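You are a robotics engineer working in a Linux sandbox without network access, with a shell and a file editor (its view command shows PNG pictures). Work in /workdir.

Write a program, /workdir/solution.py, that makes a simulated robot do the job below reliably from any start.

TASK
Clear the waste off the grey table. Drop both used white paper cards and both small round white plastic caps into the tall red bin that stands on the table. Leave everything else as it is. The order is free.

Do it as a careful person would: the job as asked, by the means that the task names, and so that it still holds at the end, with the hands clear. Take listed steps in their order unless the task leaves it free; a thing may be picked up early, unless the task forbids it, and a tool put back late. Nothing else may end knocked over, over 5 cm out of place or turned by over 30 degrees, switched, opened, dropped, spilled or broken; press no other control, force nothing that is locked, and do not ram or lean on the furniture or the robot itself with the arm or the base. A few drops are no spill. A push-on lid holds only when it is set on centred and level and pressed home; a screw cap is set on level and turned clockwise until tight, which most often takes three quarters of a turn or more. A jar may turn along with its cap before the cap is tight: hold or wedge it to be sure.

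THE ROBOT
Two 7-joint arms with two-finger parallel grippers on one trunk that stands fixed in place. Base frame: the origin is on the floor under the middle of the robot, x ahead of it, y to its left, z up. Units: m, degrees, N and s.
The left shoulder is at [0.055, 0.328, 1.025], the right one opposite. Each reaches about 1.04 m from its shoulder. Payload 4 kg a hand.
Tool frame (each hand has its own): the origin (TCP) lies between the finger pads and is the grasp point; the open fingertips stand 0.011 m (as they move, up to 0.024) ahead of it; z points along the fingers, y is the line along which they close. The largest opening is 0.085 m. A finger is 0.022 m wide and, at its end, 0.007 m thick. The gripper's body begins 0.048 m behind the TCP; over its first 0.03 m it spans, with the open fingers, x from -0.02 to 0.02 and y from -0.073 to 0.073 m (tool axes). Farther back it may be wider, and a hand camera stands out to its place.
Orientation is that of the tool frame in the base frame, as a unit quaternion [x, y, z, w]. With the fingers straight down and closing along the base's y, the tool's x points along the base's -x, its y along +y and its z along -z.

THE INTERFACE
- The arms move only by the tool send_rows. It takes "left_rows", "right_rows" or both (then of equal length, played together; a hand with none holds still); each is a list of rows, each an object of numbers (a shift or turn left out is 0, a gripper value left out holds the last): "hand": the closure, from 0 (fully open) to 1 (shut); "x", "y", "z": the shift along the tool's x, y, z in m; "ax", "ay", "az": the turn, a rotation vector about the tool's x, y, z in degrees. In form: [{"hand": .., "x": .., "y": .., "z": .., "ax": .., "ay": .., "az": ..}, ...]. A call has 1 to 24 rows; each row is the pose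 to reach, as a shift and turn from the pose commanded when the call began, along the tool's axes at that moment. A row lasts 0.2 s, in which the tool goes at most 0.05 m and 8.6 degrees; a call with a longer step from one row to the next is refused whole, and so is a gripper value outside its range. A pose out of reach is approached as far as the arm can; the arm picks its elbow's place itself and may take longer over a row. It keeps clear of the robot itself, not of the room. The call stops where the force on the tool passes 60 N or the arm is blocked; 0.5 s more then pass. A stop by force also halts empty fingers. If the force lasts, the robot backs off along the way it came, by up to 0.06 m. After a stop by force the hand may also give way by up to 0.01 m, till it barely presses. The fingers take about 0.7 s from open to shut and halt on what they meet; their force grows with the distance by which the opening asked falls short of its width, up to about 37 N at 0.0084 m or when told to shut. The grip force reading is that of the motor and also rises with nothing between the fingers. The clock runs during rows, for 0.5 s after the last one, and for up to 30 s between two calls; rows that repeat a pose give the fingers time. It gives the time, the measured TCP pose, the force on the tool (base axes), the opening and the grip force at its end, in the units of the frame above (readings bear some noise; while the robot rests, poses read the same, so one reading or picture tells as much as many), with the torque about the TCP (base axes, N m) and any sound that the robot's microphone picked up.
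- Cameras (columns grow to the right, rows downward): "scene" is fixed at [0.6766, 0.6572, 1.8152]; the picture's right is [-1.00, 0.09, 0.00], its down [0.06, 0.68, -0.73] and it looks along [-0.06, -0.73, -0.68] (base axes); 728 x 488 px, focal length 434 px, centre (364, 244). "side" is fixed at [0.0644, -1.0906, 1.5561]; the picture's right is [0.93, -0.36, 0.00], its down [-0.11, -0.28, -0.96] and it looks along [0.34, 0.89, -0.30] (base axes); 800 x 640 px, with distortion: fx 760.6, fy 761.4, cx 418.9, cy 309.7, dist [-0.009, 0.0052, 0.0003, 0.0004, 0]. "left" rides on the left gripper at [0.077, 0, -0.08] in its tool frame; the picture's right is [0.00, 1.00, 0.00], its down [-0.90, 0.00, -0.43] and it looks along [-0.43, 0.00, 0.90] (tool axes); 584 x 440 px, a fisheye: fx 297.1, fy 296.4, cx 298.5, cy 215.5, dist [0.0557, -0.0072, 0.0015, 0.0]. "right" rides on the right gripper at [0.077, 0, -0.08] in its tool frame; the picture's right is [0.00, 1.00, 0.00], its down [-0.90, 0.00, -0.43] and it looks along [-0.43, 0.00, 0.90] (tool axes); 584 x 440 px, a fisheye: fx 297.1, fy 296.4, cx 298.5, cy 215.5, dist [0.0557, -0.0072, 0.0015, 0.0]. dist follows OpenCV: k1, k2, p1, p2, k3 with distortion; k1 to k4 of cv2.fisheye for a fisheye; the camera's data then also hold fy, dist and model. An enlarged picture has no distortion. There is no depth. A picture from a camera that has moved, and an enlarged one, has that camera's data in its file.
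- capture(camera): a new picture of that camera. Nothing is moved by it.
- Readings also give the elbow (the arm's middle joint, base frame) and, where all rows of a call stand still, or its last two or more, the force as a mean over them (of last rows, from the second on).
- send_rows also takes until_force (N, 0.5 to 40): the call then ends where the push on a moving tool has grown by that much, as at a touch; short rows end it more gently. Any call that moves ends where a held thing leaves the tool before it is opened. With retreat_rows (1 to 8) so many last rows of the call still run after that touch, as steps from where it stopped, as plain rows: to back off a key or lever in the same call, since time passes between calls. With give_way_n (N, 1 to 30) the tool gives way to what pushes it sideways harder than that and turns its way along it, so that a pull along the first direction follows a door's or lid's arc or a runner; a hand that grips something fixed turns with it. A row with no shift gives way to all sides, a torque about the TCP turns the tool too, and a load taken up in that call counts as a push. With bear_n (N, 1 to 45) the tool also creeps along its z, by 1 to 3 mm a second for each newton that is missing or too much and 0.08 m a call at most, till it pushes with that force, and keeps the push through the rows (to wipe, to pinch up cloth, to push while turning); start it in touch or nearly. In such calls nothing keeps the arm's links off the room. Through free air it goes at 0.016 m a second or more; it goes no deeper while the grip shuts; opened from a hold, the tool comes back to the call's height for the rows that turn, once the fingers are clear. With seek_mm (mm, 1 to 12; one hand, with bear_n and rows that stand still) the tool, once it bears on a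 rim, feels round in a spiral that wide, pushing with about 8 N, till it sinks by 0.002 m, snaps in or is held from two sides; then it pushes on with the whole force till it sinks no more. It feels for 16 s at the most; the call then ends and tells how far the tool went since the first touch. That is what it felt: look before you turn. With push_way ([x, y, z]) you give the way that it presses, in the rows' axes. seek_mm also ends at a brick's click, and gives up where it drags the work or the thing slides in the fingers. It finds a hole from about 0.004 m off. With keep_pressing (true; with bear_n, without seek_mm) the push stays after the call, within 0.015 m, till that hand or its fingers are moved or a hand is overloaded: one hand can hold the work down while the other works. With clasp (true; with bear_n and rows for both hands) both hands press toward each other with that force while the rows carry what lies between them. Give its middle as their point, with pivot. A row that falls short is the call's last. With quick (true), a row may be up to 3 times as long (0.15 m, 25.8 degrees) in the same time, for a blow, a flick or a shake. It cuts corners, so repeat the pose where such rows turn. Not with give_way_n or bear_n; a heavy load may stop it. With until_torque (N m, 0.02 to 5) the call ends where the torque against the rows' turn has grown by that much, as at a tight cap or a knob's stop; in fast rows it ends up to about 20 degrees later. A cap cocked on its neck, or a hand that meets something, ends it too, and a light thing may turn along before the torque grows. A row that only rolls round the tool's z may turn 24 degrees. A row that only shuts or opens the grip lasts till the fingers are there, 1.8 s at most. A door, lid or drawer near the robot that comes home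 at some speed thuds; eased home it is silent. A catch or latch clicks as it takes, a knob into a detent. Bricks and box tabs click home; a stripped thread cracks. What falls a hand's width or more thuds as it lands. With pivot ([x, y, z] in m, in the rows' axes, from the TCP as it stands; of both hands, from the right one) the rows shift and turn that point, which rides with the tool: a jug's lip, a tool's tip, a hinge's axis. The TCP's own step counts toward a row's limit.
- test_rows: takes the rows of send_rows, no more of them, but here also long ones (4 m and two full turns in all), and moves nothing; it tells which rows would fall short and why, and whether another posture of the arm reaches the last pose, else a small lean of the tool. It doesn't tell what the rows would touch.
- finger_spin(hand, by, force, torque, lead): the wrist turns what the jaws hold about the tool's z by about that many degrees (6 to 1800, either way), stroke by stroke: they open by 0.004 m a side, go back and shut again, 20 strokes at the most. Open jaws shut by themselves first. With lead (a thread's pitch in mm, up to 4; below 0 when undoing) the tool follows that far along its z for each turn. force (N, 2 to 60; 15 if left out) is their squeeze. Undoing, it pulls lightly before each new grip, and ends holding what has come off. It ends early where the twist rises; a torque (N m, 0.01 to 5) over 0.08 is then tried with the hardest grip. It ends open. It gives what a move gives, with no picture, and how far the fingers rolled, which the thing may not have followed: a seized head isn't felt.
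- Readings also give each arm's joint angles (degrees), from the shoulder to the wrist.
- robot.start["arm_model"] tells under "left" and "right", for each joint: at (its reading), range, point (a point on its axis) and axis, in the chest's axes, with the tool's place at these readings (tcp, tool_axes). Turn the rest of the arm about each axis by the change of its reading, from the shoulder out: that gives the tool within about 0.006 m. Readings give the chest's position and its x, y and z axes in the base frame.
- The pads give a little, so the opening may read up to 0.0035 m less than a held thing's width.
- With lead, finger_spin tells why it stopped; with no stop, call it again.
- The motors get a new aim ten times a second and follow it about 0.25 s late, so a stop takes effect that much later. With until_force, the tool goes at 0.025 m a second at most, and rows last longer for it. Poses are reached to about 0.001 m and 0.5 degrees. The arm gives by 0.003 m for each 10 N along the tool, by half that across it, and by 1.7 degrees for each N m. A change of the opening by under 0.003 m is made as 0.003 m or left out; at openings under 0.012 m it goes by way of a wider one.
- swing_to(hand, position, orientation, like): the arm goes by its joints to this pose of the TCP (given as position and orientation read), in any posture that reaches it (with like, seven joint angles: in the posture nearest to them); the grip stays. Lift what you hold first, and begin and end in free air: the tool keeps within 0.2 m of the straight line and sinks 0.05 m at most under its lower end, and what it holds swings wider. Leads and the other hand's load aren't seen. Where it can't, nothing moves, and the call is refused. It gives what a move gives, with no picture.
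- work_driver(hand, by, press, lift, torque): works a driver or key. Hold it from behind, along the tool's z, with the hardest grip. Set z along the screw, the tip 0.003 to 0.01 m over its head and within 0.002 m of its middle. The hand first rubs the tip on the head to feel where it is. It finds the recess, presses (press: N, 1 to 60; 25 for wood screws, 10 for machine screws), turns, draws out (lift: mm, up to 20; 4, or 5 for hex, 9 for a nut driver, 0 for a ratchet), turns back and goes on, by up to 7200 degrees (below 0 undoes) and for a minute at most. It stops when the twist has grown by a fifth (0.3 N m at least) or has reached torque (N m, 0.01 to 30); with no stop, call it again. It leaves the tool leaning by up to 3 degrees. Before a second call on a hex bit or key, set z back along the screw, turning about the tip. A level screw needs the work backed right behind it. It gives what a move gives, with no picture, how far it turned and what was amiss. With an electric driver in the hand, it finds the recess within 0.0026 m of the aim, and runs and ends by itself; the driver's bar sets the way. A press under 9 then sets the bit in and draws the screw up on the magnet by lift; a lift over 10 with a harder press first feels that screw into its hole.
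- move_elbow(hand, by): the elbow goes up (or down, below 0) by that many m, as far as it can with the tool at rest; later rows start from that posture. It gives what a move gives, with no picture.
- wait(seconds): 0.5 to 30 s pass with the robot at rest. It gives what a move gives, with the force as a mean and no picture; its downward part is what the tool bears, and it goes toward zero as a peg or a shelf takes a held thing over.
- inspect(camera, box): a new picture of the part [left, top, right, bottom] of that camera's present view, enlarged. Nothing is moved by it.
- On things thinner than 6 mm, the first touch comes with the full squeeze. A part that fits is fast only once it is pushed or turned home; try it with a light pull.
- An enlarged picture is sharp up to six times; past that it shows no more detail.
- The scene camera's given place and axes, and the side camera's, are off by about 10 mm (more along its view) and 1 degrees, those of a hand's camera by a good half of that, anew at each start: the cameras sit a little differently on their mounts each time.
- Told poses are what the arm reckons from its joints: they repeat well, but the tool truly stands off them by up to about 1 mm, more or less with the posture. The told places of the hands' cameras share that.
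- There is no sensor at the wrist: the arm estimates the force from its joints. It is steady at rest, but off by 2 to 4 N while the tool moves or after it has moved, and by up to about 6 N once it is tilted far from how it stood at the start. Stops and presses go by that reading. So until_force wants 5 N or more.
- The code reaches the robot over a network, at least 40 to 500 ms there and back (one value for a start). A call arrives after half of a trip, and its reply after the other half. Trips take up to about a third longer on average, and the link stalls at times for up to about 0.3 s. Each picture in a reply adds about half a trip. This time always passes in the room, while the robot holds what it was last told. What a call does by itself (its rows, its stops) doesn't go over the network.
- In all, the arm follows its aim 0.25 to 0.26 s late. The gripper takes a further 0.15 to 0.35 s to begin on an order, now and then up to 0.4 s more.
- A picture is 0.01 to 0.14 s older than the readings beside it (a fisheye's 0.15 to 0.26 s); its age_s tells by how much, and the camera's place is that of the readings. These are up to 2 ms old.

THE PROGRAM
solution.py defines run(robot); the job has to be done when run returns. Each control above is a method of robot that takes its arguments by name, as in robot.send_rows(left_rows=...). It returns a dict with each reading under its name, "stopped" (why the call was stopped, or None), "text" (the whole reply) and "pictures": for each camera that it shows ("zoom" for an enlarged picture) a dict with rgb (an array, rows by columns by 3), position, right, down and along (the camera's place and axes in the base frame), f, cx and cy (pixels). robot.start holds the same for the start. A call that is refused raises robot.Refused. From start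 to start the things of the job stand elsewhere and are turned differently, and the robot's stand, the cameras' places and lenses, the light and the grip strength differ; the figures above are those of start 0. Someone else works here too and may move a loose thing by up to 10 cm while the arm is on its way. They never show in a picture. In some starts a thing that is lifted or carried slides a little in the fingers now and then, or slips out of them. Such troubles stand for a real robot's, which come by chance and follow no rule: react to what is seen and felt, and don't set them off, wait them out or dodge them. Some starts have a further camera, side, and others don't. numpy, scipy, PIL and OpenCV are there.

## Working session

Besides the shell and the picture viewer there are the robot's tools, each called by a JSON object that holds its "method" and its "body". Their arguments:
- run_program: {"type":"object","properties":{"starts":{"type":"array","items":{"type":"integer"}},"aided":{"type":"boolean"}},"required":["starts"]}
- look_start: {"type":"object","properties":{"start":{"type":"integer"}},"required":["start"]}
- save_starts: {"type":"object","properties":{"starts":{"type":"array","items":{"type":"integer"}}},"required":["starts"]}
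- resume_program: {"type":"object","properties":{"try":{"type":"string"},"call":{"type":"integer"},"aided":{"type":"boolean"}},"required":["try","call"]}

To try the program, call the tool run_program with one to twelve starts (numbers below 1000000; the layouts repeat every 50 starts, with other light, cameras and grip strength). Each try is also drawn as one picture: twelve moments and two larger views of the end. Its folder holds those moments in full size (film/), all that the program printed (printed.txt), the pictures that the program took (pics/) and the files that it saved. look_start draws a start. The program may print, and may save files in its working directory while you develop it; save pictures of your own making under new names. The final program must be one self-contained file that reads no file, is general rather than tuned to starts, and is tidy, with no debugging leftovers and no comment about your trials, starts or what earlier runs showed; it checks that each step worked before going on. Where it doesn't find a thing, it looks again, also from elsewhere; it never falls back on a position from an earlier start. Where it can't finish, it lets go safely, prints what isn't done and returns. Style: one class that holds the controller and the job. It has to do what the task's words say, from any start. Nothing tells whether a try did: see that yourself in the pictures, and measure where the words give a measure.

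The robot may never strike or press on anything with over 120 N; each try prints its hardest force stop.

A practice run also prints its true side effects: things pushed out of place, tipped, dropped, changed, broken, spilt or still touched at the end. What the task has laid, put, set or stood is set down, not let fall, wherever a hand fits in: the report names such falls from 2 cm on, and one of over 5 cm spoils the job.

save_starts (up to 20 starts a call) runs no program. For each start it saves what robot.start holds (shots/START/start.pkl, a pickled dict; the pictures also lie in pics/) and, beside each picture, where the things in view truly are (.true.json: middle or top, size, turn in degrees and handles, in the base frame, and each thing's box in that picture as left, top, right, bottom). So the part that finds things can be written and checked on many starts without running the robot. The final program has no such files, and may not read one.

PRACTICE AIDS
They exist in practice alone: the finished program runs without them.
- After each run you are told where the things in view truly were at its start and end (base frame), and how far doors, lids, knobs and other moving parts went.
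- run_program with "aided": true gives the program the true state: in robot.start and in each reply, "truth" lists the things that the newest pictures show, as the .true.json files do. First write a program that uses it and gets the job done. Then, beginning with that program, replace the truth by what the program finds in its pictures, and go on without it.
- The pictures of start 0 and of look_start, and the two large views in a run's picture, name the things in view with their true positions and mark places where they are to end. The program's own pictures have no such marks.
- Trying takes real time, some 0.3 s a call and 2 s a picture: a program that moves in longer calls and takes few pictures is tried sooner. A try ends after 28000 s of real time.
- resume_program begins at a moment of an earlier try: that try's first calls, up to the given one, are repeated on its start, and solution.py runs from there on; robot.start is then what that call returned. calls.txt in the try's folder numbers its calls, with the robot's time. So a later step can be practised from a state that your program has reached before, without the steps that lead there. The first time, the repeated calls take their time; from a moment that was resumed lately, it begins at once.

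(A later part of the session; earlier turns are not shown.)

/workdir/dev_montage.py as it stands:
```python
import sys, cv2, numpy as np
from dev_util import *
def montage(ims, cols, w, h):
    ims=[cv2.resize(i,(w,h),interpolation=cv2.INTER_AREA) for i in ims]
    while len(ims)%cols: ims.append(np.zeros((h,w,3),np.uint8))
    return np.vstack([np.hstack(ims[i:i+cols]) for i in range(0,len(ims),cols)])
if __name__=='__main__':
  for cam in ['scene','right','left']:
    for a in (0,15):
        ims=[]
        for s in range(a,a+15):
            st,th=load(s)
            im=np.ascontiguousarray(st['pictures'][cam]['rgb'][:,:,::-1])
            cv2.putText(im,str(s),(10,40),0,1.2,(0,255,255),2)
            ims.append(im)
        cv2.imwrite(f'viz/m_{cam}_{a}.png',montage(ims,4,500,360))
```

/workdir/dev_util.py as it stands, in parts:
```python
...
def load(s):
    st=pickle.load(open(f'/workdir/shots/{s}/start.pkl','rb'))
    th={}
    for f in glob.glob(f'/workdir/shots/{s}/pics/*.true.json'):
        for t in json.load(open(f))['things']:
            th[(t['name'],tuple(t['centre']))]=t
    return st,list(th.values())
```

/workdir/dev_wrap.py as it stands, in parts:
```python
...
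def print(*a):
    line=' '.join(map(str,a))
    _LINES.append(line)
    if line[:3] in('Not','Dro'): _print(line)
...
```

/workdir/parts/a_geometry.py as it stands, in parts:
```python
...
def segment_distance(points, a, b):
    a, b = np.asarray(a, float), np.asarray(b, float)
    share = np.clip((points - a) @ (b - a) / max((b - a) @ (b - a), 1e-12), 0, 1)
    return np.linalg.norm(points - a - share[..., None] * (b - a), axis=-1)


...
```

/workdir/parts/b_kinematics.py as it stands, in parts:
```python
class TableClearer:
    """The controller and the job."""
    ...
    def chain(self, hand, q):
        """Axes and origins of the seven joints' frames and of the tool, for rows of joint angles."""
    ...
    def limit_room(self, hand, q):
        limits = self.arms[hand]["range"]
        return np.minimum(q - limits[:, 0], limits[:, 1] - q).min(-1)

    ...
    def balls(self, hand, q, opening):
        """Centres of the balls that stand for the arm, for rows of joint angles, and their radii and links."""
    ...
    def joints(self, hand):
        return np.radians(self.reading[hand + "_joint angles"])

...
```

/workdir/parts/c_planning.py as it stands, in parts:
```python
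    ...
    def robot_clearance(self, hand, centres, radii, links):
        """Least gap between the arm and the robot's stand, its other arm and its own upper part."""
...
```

```bash
cd /workdir && grep -c REFUSED runs/*/trace.txt | grep -v ':0'; cat > dev_r.py <<'E'
from dev_all import *
import sys
for folder in sys.argv[1:]:
    st,calls=pickle.load(open(folder+'/calls.pkl','rb'))
    T=TableClearer(types.SimpleNamespace(start=st))
    for i,(n,kw,r) in enumerate(calls):
        if isinstance(r,str):
            h=kw['hand']; q0=T.joints(h); q1=np.radians(kw['like'])
            qs=np.linspace(q0,q1,21); ax,o=T.chain(h,qs); tcp=o[:,7]
            c,rad,l=T.balls(h,qs,T.reading[h+'_opening'])
            rc=T.robot_clearance(h,c,rad,l)
            print(folder[5:],i+1,h,'from',np.degrees(q0).round(),'to',np.degrees(q1).round(),'\n    tcp',tcp[0].round(2),tcp[-1].round(2),'bow %.3f sink %.3f rc %.3f@%d lim %.2f'%(segment_distance(tcp,tcp[0],tcp[-1]).max(),min(tcp[0,2],tcp[-1,2])-tcp[:,2].min(),rc.min(),rc.argmin(),T.limit_room(h,q1)), 'elbow',o[0,3].round(2),o[-1,3].round(2))
        else: T.reading.update(r)
print(np.degrees(T.arms['right']['range']))
E
python3 dev_r.py $(grep -l REFUSED runs/*/trace.txt | xargs -n1 dirname)
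```

```text
runs/010_start10/trace.txt:1
runs/010_start8/trace.txt:1
runs/011_start11/trace.txt:2
runs/016_start15/trace.txt:6
010_start10 150 right from [ 73.   8.  16. 108. -64. -32. -36.] to [ 58.   8.  37.  75. -46.  35. -13.] 
    tcp [0.5  0.11 1.26] [0.59 0.05 1.39] bow 0.044 sink 0.000 rc 0.108@8 lim 1.21 elbow [ 0.08 -0.27  1.44] [ 0.1  -0.28  1.44]
010_start8 122 right from [ 79.  12.  63. 101.  74.  53.  57.] to [102.  -9.  85.  78.  62.  64.  28.] 
    tcp [ 0.6  -0.37  1.28] [ 0.6  -0.47  1.38] bow 0.026 sink 0.000 rc 0.097@0 lim 0.93 elbow [ 0.09 -0.24  1.44] [ 0.08 -0.39  1.44]
011_start11 60 right from [  7. -10.  87.  84. -52.  90.   4.] to [ 11.  17.  86.  66. -58.  81.  51.] 
    tcp [ 0.32 -0.63  1.33] [ 0.53 -0.63  1.34] bow 0.016 sink 0.000 rc 0.139@0 lim 0.62 elbow [-0.   -0.35  1.44] [ 0.19 -0.32  1.43]
011_start11 97 right from [ 83. -10.  83.  52.  51.  80.  63.] to [65. 13. 49. 61. 53. 63. 81.] 
    tcp [ 0.47 -0.64  1.49] [ 0.63 -0.31  1.48] bow 0.042 sink 0.000 rc 0.094@20 lim 0.94 elbow [ 0.06 -0.39  1.44] [ 0.11 -0.25  1.43]
016_start15 146 right from [36. 24. -1. 40. 34. 63.  2.] to [54. 37. 27. 47. 64. -3. -2.] 
    tcp [ 0.7  -0.05  1.41] [0.71 0.24 1.45] bow 0.073 sink 0.000 rc 0.133@4 lim 0.78 elbow [ 0.2  -0.24  1.41] [ 0.22 -0.13  1.36]
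016_start15 147 right from [36. 24. -1. 40. 34. 63.  2.] to [52. 36. 38. 43. 62. -2. -2.] 
    tcp [ 0.7  -0.05  1.41] [0.75 0.14 1.53] bow 0.076 sink 0.000 rc 0.134@2 lim 0.71 elbow [ 0.2  -0.24  1.41] [ 0.22 -0.14  1.36]
016_start15 148 right from [36. 24. -1. 40. 34. 63.  2.] to [42. 32. 11. 42. 57. 25. -3.] 
    tcp [ 0.7  -0.05  1.41] [0.78 0.06 1.49] bow 0.028 sink 0.000 rc 0.134@0 lim 0.70 elbow [ 0.2  -0.24  1.41] [ 0.23 -0.18  1.38]
016_start15 170 right from [-112.  -29.  -45.   94.  101. -100.   -6.] to [-39.  -2. -37. 100.  38. -97.  26.] 
    tcp [ 0.5  -0.29  1.31] [ 0.35 -0.13  1.64] bow 0.078 sink 0.000 rc 0.073@6 lim 0.34 elbow [ 0.13 -0.13  1.39] [ 0.04 -0.32  1.45]
016_start15 171 right from [-112.  -29.  -45.   94.  101. -100.   -6.] to [ -38.    1.  -34.  106.   48. -106.  -32.] 
    tcp [ 0.5  -0.29  1.31] [ 0.35 -0.13  1.57] bow 0.060 sink 0.000 rc 0.073@2 lim 0.20 elbow [ 0.13 -0.13  1.39] [ 0.06 -0.34  1.45]
016_start15 175 right from [ 38.  35. -25. 121. 122.  49.  64.] to [ 75.  56.  -7. 127. 128. 104.  86.] 
    tcp [0.5  0.06 0.93] [0.39 0.13 0.99] bow 0.007 sink 0.004 rc 0.067@20 lim 0.23 elbow [ 0.25 -0.19  1.37] [0.16 0.   1.26]
[[-175.  175.]
 [-126.  126.]
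 [-175.  175.]
 [   2.  145.]
 [-175.  175.]
 [-117.  117.]
 [-175.  175.]]
```

```bash
cd /workdir && grep -v '^  \[' runs/016_start23/trace.txt | cut -c1-260; echo; grep -E 'stopped|thud|REFUSED' runs/016_start18/trace.txt | cut -c1-200; ls runs/016_start18
```

```text
rest call=1 t=6 cpu=0.0  -> True 
survey call=32 t=66 cpu=8.4  -> None z=0.8378 yaw=0.04 u0=0.4517 bin=[0.849 0.068] -8.9 tall=[[0.773, -0.298], [0.59, -0.433]] mount=[ 0.0024  0.0001 -0.0051 -0.0003  0.002   0.0026]
     things=[('card', [0.568, 0.057], 2.0), ('card', [0.531, 0.224], 2.0), ('cap', [0.596, -0.08], 2.0), ('cap', [0.787, -0.189], 2.0), ('card', [0.939, -0.482], 0.1)]
feel_table call=37 t=81 cpu=1.6  -> None z=0.8385 yaw=0.05 u0=0.4515 bin=[0.849 0.069] -8.8 tall=[[0.773, -0.298], [0.59, -0.433]] mount=[ 0.0026  0.0001 -0.0055 -0.0003  0.0014  0.0024]
     things=[('card', [0.568, 0.057], 2.0), ('card', [0.531, 0.224], 2.0), ('cap', [0.596, -0.08], 2.0), ('cap', [0.786, -0.189], 1.9)]
seen_again call=43 t=90 cpu=0.3 [[0.595, -0.079]] -> True 
seen_again call=46 t=94 cpu=0.3 [[0.595, -0.079]] -> True 
take_cap call=49 t=101 cpu=2.6 [[0.595, -0.079]] -> True 
bin_load call=65 t=124 cpu=1.0  -> True 
seen_again call=72 t=137 cpu=0.4 [[0.785, -0.189]] -> True 
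seen_again call=75 t=140 cpu=0.3 [[0.785, -0.189]] -> True 
take_cap call=78 t=148 cpu=1.6 [[0.785, -0.189]] -> True 
bin_load call=94 t=168 cpu=1.0  -> True 
drag_card call=95 t=168 cpu=0.6 [[0.531, 0.224]] -> None 
take_card call=95 t=168 cpu=0.6 [[0.531, 0.224]] -> None 
seen_again call=101 t=185 cpu=0.3 [[0.567, 0.056]] -> True 
seen_again call=112 t=203 cpu=0.3 [[0.484, 0.057]] -> True 
drag_card call=112 t=203 cpu=5.0 [[0.484, 0.057]] -> True 
take_card call=122 t=227 cpu=5.2 [[0.484, 0.057]] -> True 
bin_load call=138 t=254 cpu=1.4  -> True 
drag_card call=139 t=254 cpu=0.4 [[0.531, 0.224]] -> None 
take_card call=139 t=254 cpu=0.4 [[0.531, 0.224]] -> None 
rest call=141 t=261 cpu=0.0  -> True 
seen_again call=147 t=272 cpu=0.4 [[0.532, 0.22]] -> True 
seen_again call=158 t=288 cpu=0.3 [[0.487, 0.227]] -> True 
drag_card call=158 t=288 cpu=3.1 [[0.487, 0.227]] -> True 
take_card call=167 t=312 cpu=3.2 [[0.487, 0.227]] -> True 
bin_load call=183 t=336 cpu=1.6  -> True 
search call=198 t=373 cpu=4.4  -> None []
rest call=200 t=380 cpu=0.0  -> True 
Dropped into the bin: 2 cards and 2 caps.

  [35 send_rows] t=82 p=[0.571, -0.283, 0.863] F=[1.4, 1.2, 1.1] op=0.0000  stopped in row 12 (right hand): the force on the tool changed by as much as was asked; the
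  [60 send_rows] t=121 p=[0.783, -0.035, 1.301] F=[-3.2, -1.3, -0.4] op=0.0600 thud 
  [89 send_rows] t=172 p=[0.783, -0.03, 1.3] F=[-1.6, -2.1, 0.9] op=0.0600 thud 
  [101 send_rows] t=193 p=[0.559, 0.123, 0.856] F=[0.4, -1.1, 1.3] op=0.0751  stopped in row 7 (right hand): the force on the tool changed by as much as was asked; the 
  [105 send_rows] t=200 p=[0.472, 0.154, 0.883] F=[0.9, 0.8, 0.0] op=0.0751  stopped in row 3 (right hand): the held thing left the tool; the commanded pose is now the
  [123 swing_to] t=235 p=[0.514, -0.017, 1.234] F=[-2.2, -4.9, 2.4] op=0.0000 thud stopped (right hand): the held thing left the tool; the commanded pose is now the measured
  [135 send_rows] t=258 p=[0.568, -0.109, 0.857] F=[1.1, 1.3, 0.8] op=0.0751  stopped in row 7 (right hand): the force on the tool changed by as much as was asked; the 
  [139 send_rows] t=265 p=[0.482, -0.106, 0.896] F=[1.0, 1.7, 0.2] op=0.0751  stopped in row 3 (right hand): the held thing left the tool; the commanded pose is now the
  [163 send_rows] t=307 p=[0.784, -0.008, 1.329] F=[-2.9, -2.6, 1.4] op=0.0605 thud 
  [175 send_rows] t=330 p=[0.626, 0.005, 0.86] F=[2.0, 0.1, 1.5] op=0.0684  stopped in row 7 (right hand): the force on the tool changed by as much as was asked; the 
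  [179 send_rows] t=338 p=[0.476, 0.003, 0.896] F=[0.2, 1.3, 0.8] op=0.0751  stopped in row 3 (right hand): the held thing left the tool; the commanded pose is now the
  [213 send_rows] t=392 p=[0.764, -0.023, 1.31] F=[-2.5, -2.2, -0.8] op=0.0600 thud 
calls.pkl
calls.txt
film
film.png
pics
printed.txt
solution.py
trace.txt
```

{"method": "run_program", "body": {"starts": [24,25,26,27,28,29]}}

```text
start 24: the program ran to its end; ended at 486 s after 230 calls; force stops 0; side effects: none; picture: runs/017_start24/film.png
truly, at the start (base frame, m): blanking cap middle [0.718, -0.194, 0.85], turned -10.0 degrees; scrap bin middle [0.72, 0.02, 1.05], turned -180.0 degrees; blanking cap middle [0.439, -0.281, 0.85], turned -77.0 degrees; route card middle [0.438, 0.158, 0.841], turned -80.0 degrees; route card middle [0.478, -0.053, 0.841], turned -79.0 degrees; measuring jug middle [0.55, -0.48, 0.912], turned 20.0 degrees; rubber stamp middle [0.55, 0.29, 0.879], turned -90.0 degrees; bottle cap middle [0.72, -0.35, 1.023], turned -90.0 degrees; gear oil bottle middle [0.72, -0.35, 0.934], turned -90.0 degrees; ink pad middle [0.7, 0.27, 0.848], turned -180.0 degrees
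truly, at the end (base frame, m): blanking cap middle [0.651, -0.007, 0.854], turned 86.0 degrees; scrap bin middle [0.72, 0.02, 1.05], turned -180.0 degrees; blanking cap middle [0.748, 0.066, 0.854], turned -79.0 degrees; route card middle [0.687, 0.022, 0.859], turned -25.0 degrees; route card middle [0.703, 0.017, 0.86], turned -11.0 degrees
  [58 swing_to] t=138 p=[0.565, -0.245, 1.22] F=[1.7, 0.9, 2.1] op=0.0163 thud stopped (right hand): the held thing left the tool; the commanded pose is now the measured
bin_load call=59 t=142 cpu=3.4  -> False 
search call=63 t=148 cpu=1.9  -> None [('card', [0.479, -0.054], 2.0), ('card', [0.44, 0.157], 2.0), ('cap', [0.719, -0.195], 2.0), ('cap', [0.689, -0.165], 0.7)]
  [112 swing_to] REFUSED it found no way there; nothing moved
search call=227 t=476 cpu=4.7  -> None []
Dropped into the bin: 2 cards and 2 caps.

start 25: the program ran to its end; ended at 321 s after 197 calls; force stops 0; side effects: none; picture: runs/017_start25/film.png
truly, at the start (base frame, m): blanking cap middle [0.48, -0.025, 0.85], turned 174.0 degrees; scrap bin middle [0.77, 0.056, 1.05], turned -180.0 degrees; blanking cap middle [0.853, -0.155, 0.85], turned -63.0 degrees; route card middle [0.514, 0.154, 0.841], turned 77.0 degrees; route card middle [0.557, -0.045, 0.841], turned 92.0 degrees; measuring jug middle [0.6, -0.43, 0.912], turned 20.0 degrees; rubber stamp middle [0.6, 0.326, 0.879], turned -90.0 degrees; bottle cap middle [0.77, -0.3, 1.023], turned -90.0 degrees
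truly, at the end (base frame, m): blanking cap middle [0.85, 0.097, 0.864], turned 175.0 degrees; scrap bin middle [0.77, 0.056, 1.05], turned 180.0 degrees; blanking cap middle [0.764, 0.059, 0.854], turned -44.0 degrees; route card middle [0.832, 0.004, 0.854], turned 117.0 degrees; route card middle [0.779, -0.03, 0.852], turned 177.0 degrees
search call=194 t=312 cpu=4.4  -> None [('card', [0.84, -0.662], 0.4), ('card', [0.731, 0.462], 0.2)]
Dropped into the bin: 2 cards and 2 caps.

start 26: the program ran to its end; ended at 482 s after 236 calls; force stops 0; side effects: none; picture: runs/017_start26/film.png
truly, at the start (base frame, m): blanking cap middle [0.526, -0.102, 0.85], turned 16.0 degrees; scrap bin middle [0.72, 0.105, 1.05], turned -180.0 degrees; blanking cap middle [0.811, -0.11, 0.85], turned 116.0 degrees; route card middle [0.45, 0.113, 0.841], turned 173.0 degrees; route card middle [0.472, -0.009, 0.841], turned -172.0 degrees; measuring jug middle [0.55, -0.38, 0.912], turned 20.0 degrees; rubber stamp middle [0.55, 0.375, 0.879], turned -90.0 degrees; bottle cap middle [0.72, -0.25, 1.023], turned -90.0 degrees; gear oil bottle middle [0.72, -0.25, 0.934], turned -90.0 degrees; scrap tin middle [0.55, -0.62, 0.865], turned 180.0 degrees; ink pad middle [0.7, 0.355, 0.848], turned -180.0 degrees
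truly, at the end (base frame, m): blanking cap middle [0.808, 0.206, 0.854], turned -34.0 degrees; scrap bin middle [0.72, 0.105, 1.05], turned 180.0 degrees; blanking cap middle [0.642, 0.193, 0.864], turned 105.0 degrees; route card middle [0.658, 0.103, 0.848], turned -180.0 degrees; route card middle [0.7, 0.12, 0.845], turned 168.0 degrees
take_cap call=44 t=106 cpu=2.1 [[0.526, -0.103]] -> False 
search call=48 t=113 cpu=1.8  -> None [('card', [0.472, -0.01], 2.0), ('card', [0.45, 0.113], 2.0), ('card', [0.595, 0.489], 0.1), ('cap', [0.81, -0.111], 2.0), ('cap', [0.458, -0.102], 1.6)]
  [130 swing_to] REFUSED it found no way there; nothing moved
take_card call=130 t=269 cpu=7.0 [[0.43, 0.139]] -> False 
search call=136 t=283 cpu=2.5  -> None [('card', [0.473, -0.01], 2.0), ('card', [0.43, 0.139], 1.4)]
  [167 swing_to] REFUSED it found no way there; nothing moved
  [229 swing_to] REFUSED it found no way there; nothing moved
search call=235 t=474 cpu=4.8  -> None []
Dropped into the bin: 2 cards and 2 caps.

start 27: the program ran to its end; ended at 359 s after 206 calls; force stops 0; side effects: none; picture: runs/017_start27/film.png
truly, at the start (base frame, m): blanking cap middle [0.617, -0.171, 0.85], turned 171.0 degrees; scrap bin middle [0.816, 0.0, 1.05], turned -180.0 degrees; blanking cap middle [0.928, -0.221, 0.85], turned 37.0 degrees; route card middle [0.58, 0.109, 0.841], turned 106.0 degrees; route card middle [0.559, -0.062, 0.841], turned -39.0 degrees; measuring jug middle [0.6, -0.43, 0.912], turned 20.0 degrees; rubber stamp middle [0.646, 0.27, 0.879], turned -90.0 degrees; bottle cap middle [0.77, -0.3, 1.023], turned -90.0 degrees
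truly, at the end (base frame, m): blanking cap middle [0.864, 0.01, 0.854], turned -98.0 degrees; scrap bin middle [0.816, 0.0, 1.05], turned 180.0 degrees; blanking cap middle [0.73, 0.08, 0.854], turned 1.0 degrees; route card middle [0.765, 0.033, 0.857], turned 175.0 degrees; route card middle [0.856, -0.055, 0.856], turned 132.0 degrees
take_cap call=50 t=106 cpu=2.6 [[0.616, -0.172]] -> False 
  [150 swing_to] REFUSED it found no way there; nothing moved
  [151 swing_to] REFUSED it found no way there; nothing moved
  [152 swing_to] REFUSED it found no way there; nothing moved
search call=204 t=352 cpu=4.6  -> None []
Dropped into the bin: 2 cards and 2 caps.

start 28: the program ran to its end; ended at 384 s after 222 calls; force stops 0; side effects: none; picture: runs/017_start28/film.png
truly, at the start (base frame, m): blanking cap middle [0.643, -0.255, 0.85], turned 149.0 degrees; scrap bin middle [0.87, -0.056, 1.05], turned 92.0 degrees; blanking cap middle [0.513, -0.23, 0.85], turned -3.0 degrees; route card middle [0.605, 0.127, 0.841], turned -48.0 degrees; route card middle [0.551, -0.036, 0.841], turned 36.0 degrees; measuring jug middle [0.6, -0.43, 0.912], turned 20.0 degrees; rubber stamp middle [0.627, 0.27, 0.879], turned -90.0 degrees; bottle cap middle [0.77, -0.3, 1.023], turned -90.0 degrees
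truly, at the end (base frame, m): blanking cap middle [0.759, 0.032, 0.864], turned -104.0 degrees; scrap bin middle [0.87, -0.056, 1.05], turned 92.0 degrees; blanking cap middle [0.765, -0.042, 0.863], turned -32.0 degrees; route card middle [0.822, -0.037, 0.848], turned -65.0 degrees; route card middle [0.859, -0.053, 0.845], turned 6.0 degrees
  [81 swing_to] t=142 p=[0.591, -0.138, 1.254] F=[-1.0, 0.4, 1.5] op=0.0000 thud stopped (right hand): the held thing left the tool; the commanded pose is now the measured
bin_load call=81 t=142 cpu=1.2  -> False 
search call=85 t=149 cpu=1.9  -> None [('card', [0.55, -0.037], 2.0), ('card', [0.604, 0.126], 2.0), ('cap', [0.575, -0.315], 0.9)]
search call=220 t=376 cpu=4.8  -> None []
Dropped into the bin: 2 cards and 2 caps.

start 29: the program ran to its end; ended at 340 s after 194 calls; force stops 0; side effects: none; picture: runs/017_start29/film.png
truly, at the start (base frame, m): blanking cap middle [0.481, -0.089, 0.85], turned 153.0 degrees; scrap bin middle [0.803, 0.036, 1.05], turned 177.0 degrees; blanking cap middle [0.628, -0.258, 0.85], turned 135.0 degrees; route card middle [0.508, 0.19, 0.841], turned 58.0 degrees; route card middle [0.553, 0.063, 0.841], turned 2.0 degrees; measuring jug middle [0.6, -0.43, 0.912], turned 20.0 degrees; rubber stamp middle [0.6, 0.365, 0.879], turned -90.0 degrees; bottle cap middle [0.77, -0.3, 1.023], turned -90.0 degrees
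truly, at the end (base frame, m): blanking cap middle [0.838, -0.063, 0.863], turned -36.0 degrees; scrap bin middle [0.803, 0.036, 1.05], turned 177.0 degrees; blanking cap middle [0.758, 0.007, 0.854], turned 98.0 degrees; route card middle [0.748, 0.052, 0.858], turned 5.0 degrees; route card middle [0.792, 0.05, 0.862], turned 72.0 degrees
search call=192 t=334 cpu=4.3  -> None []
Dropped into the bin: 2 cards and 2 caps.
```

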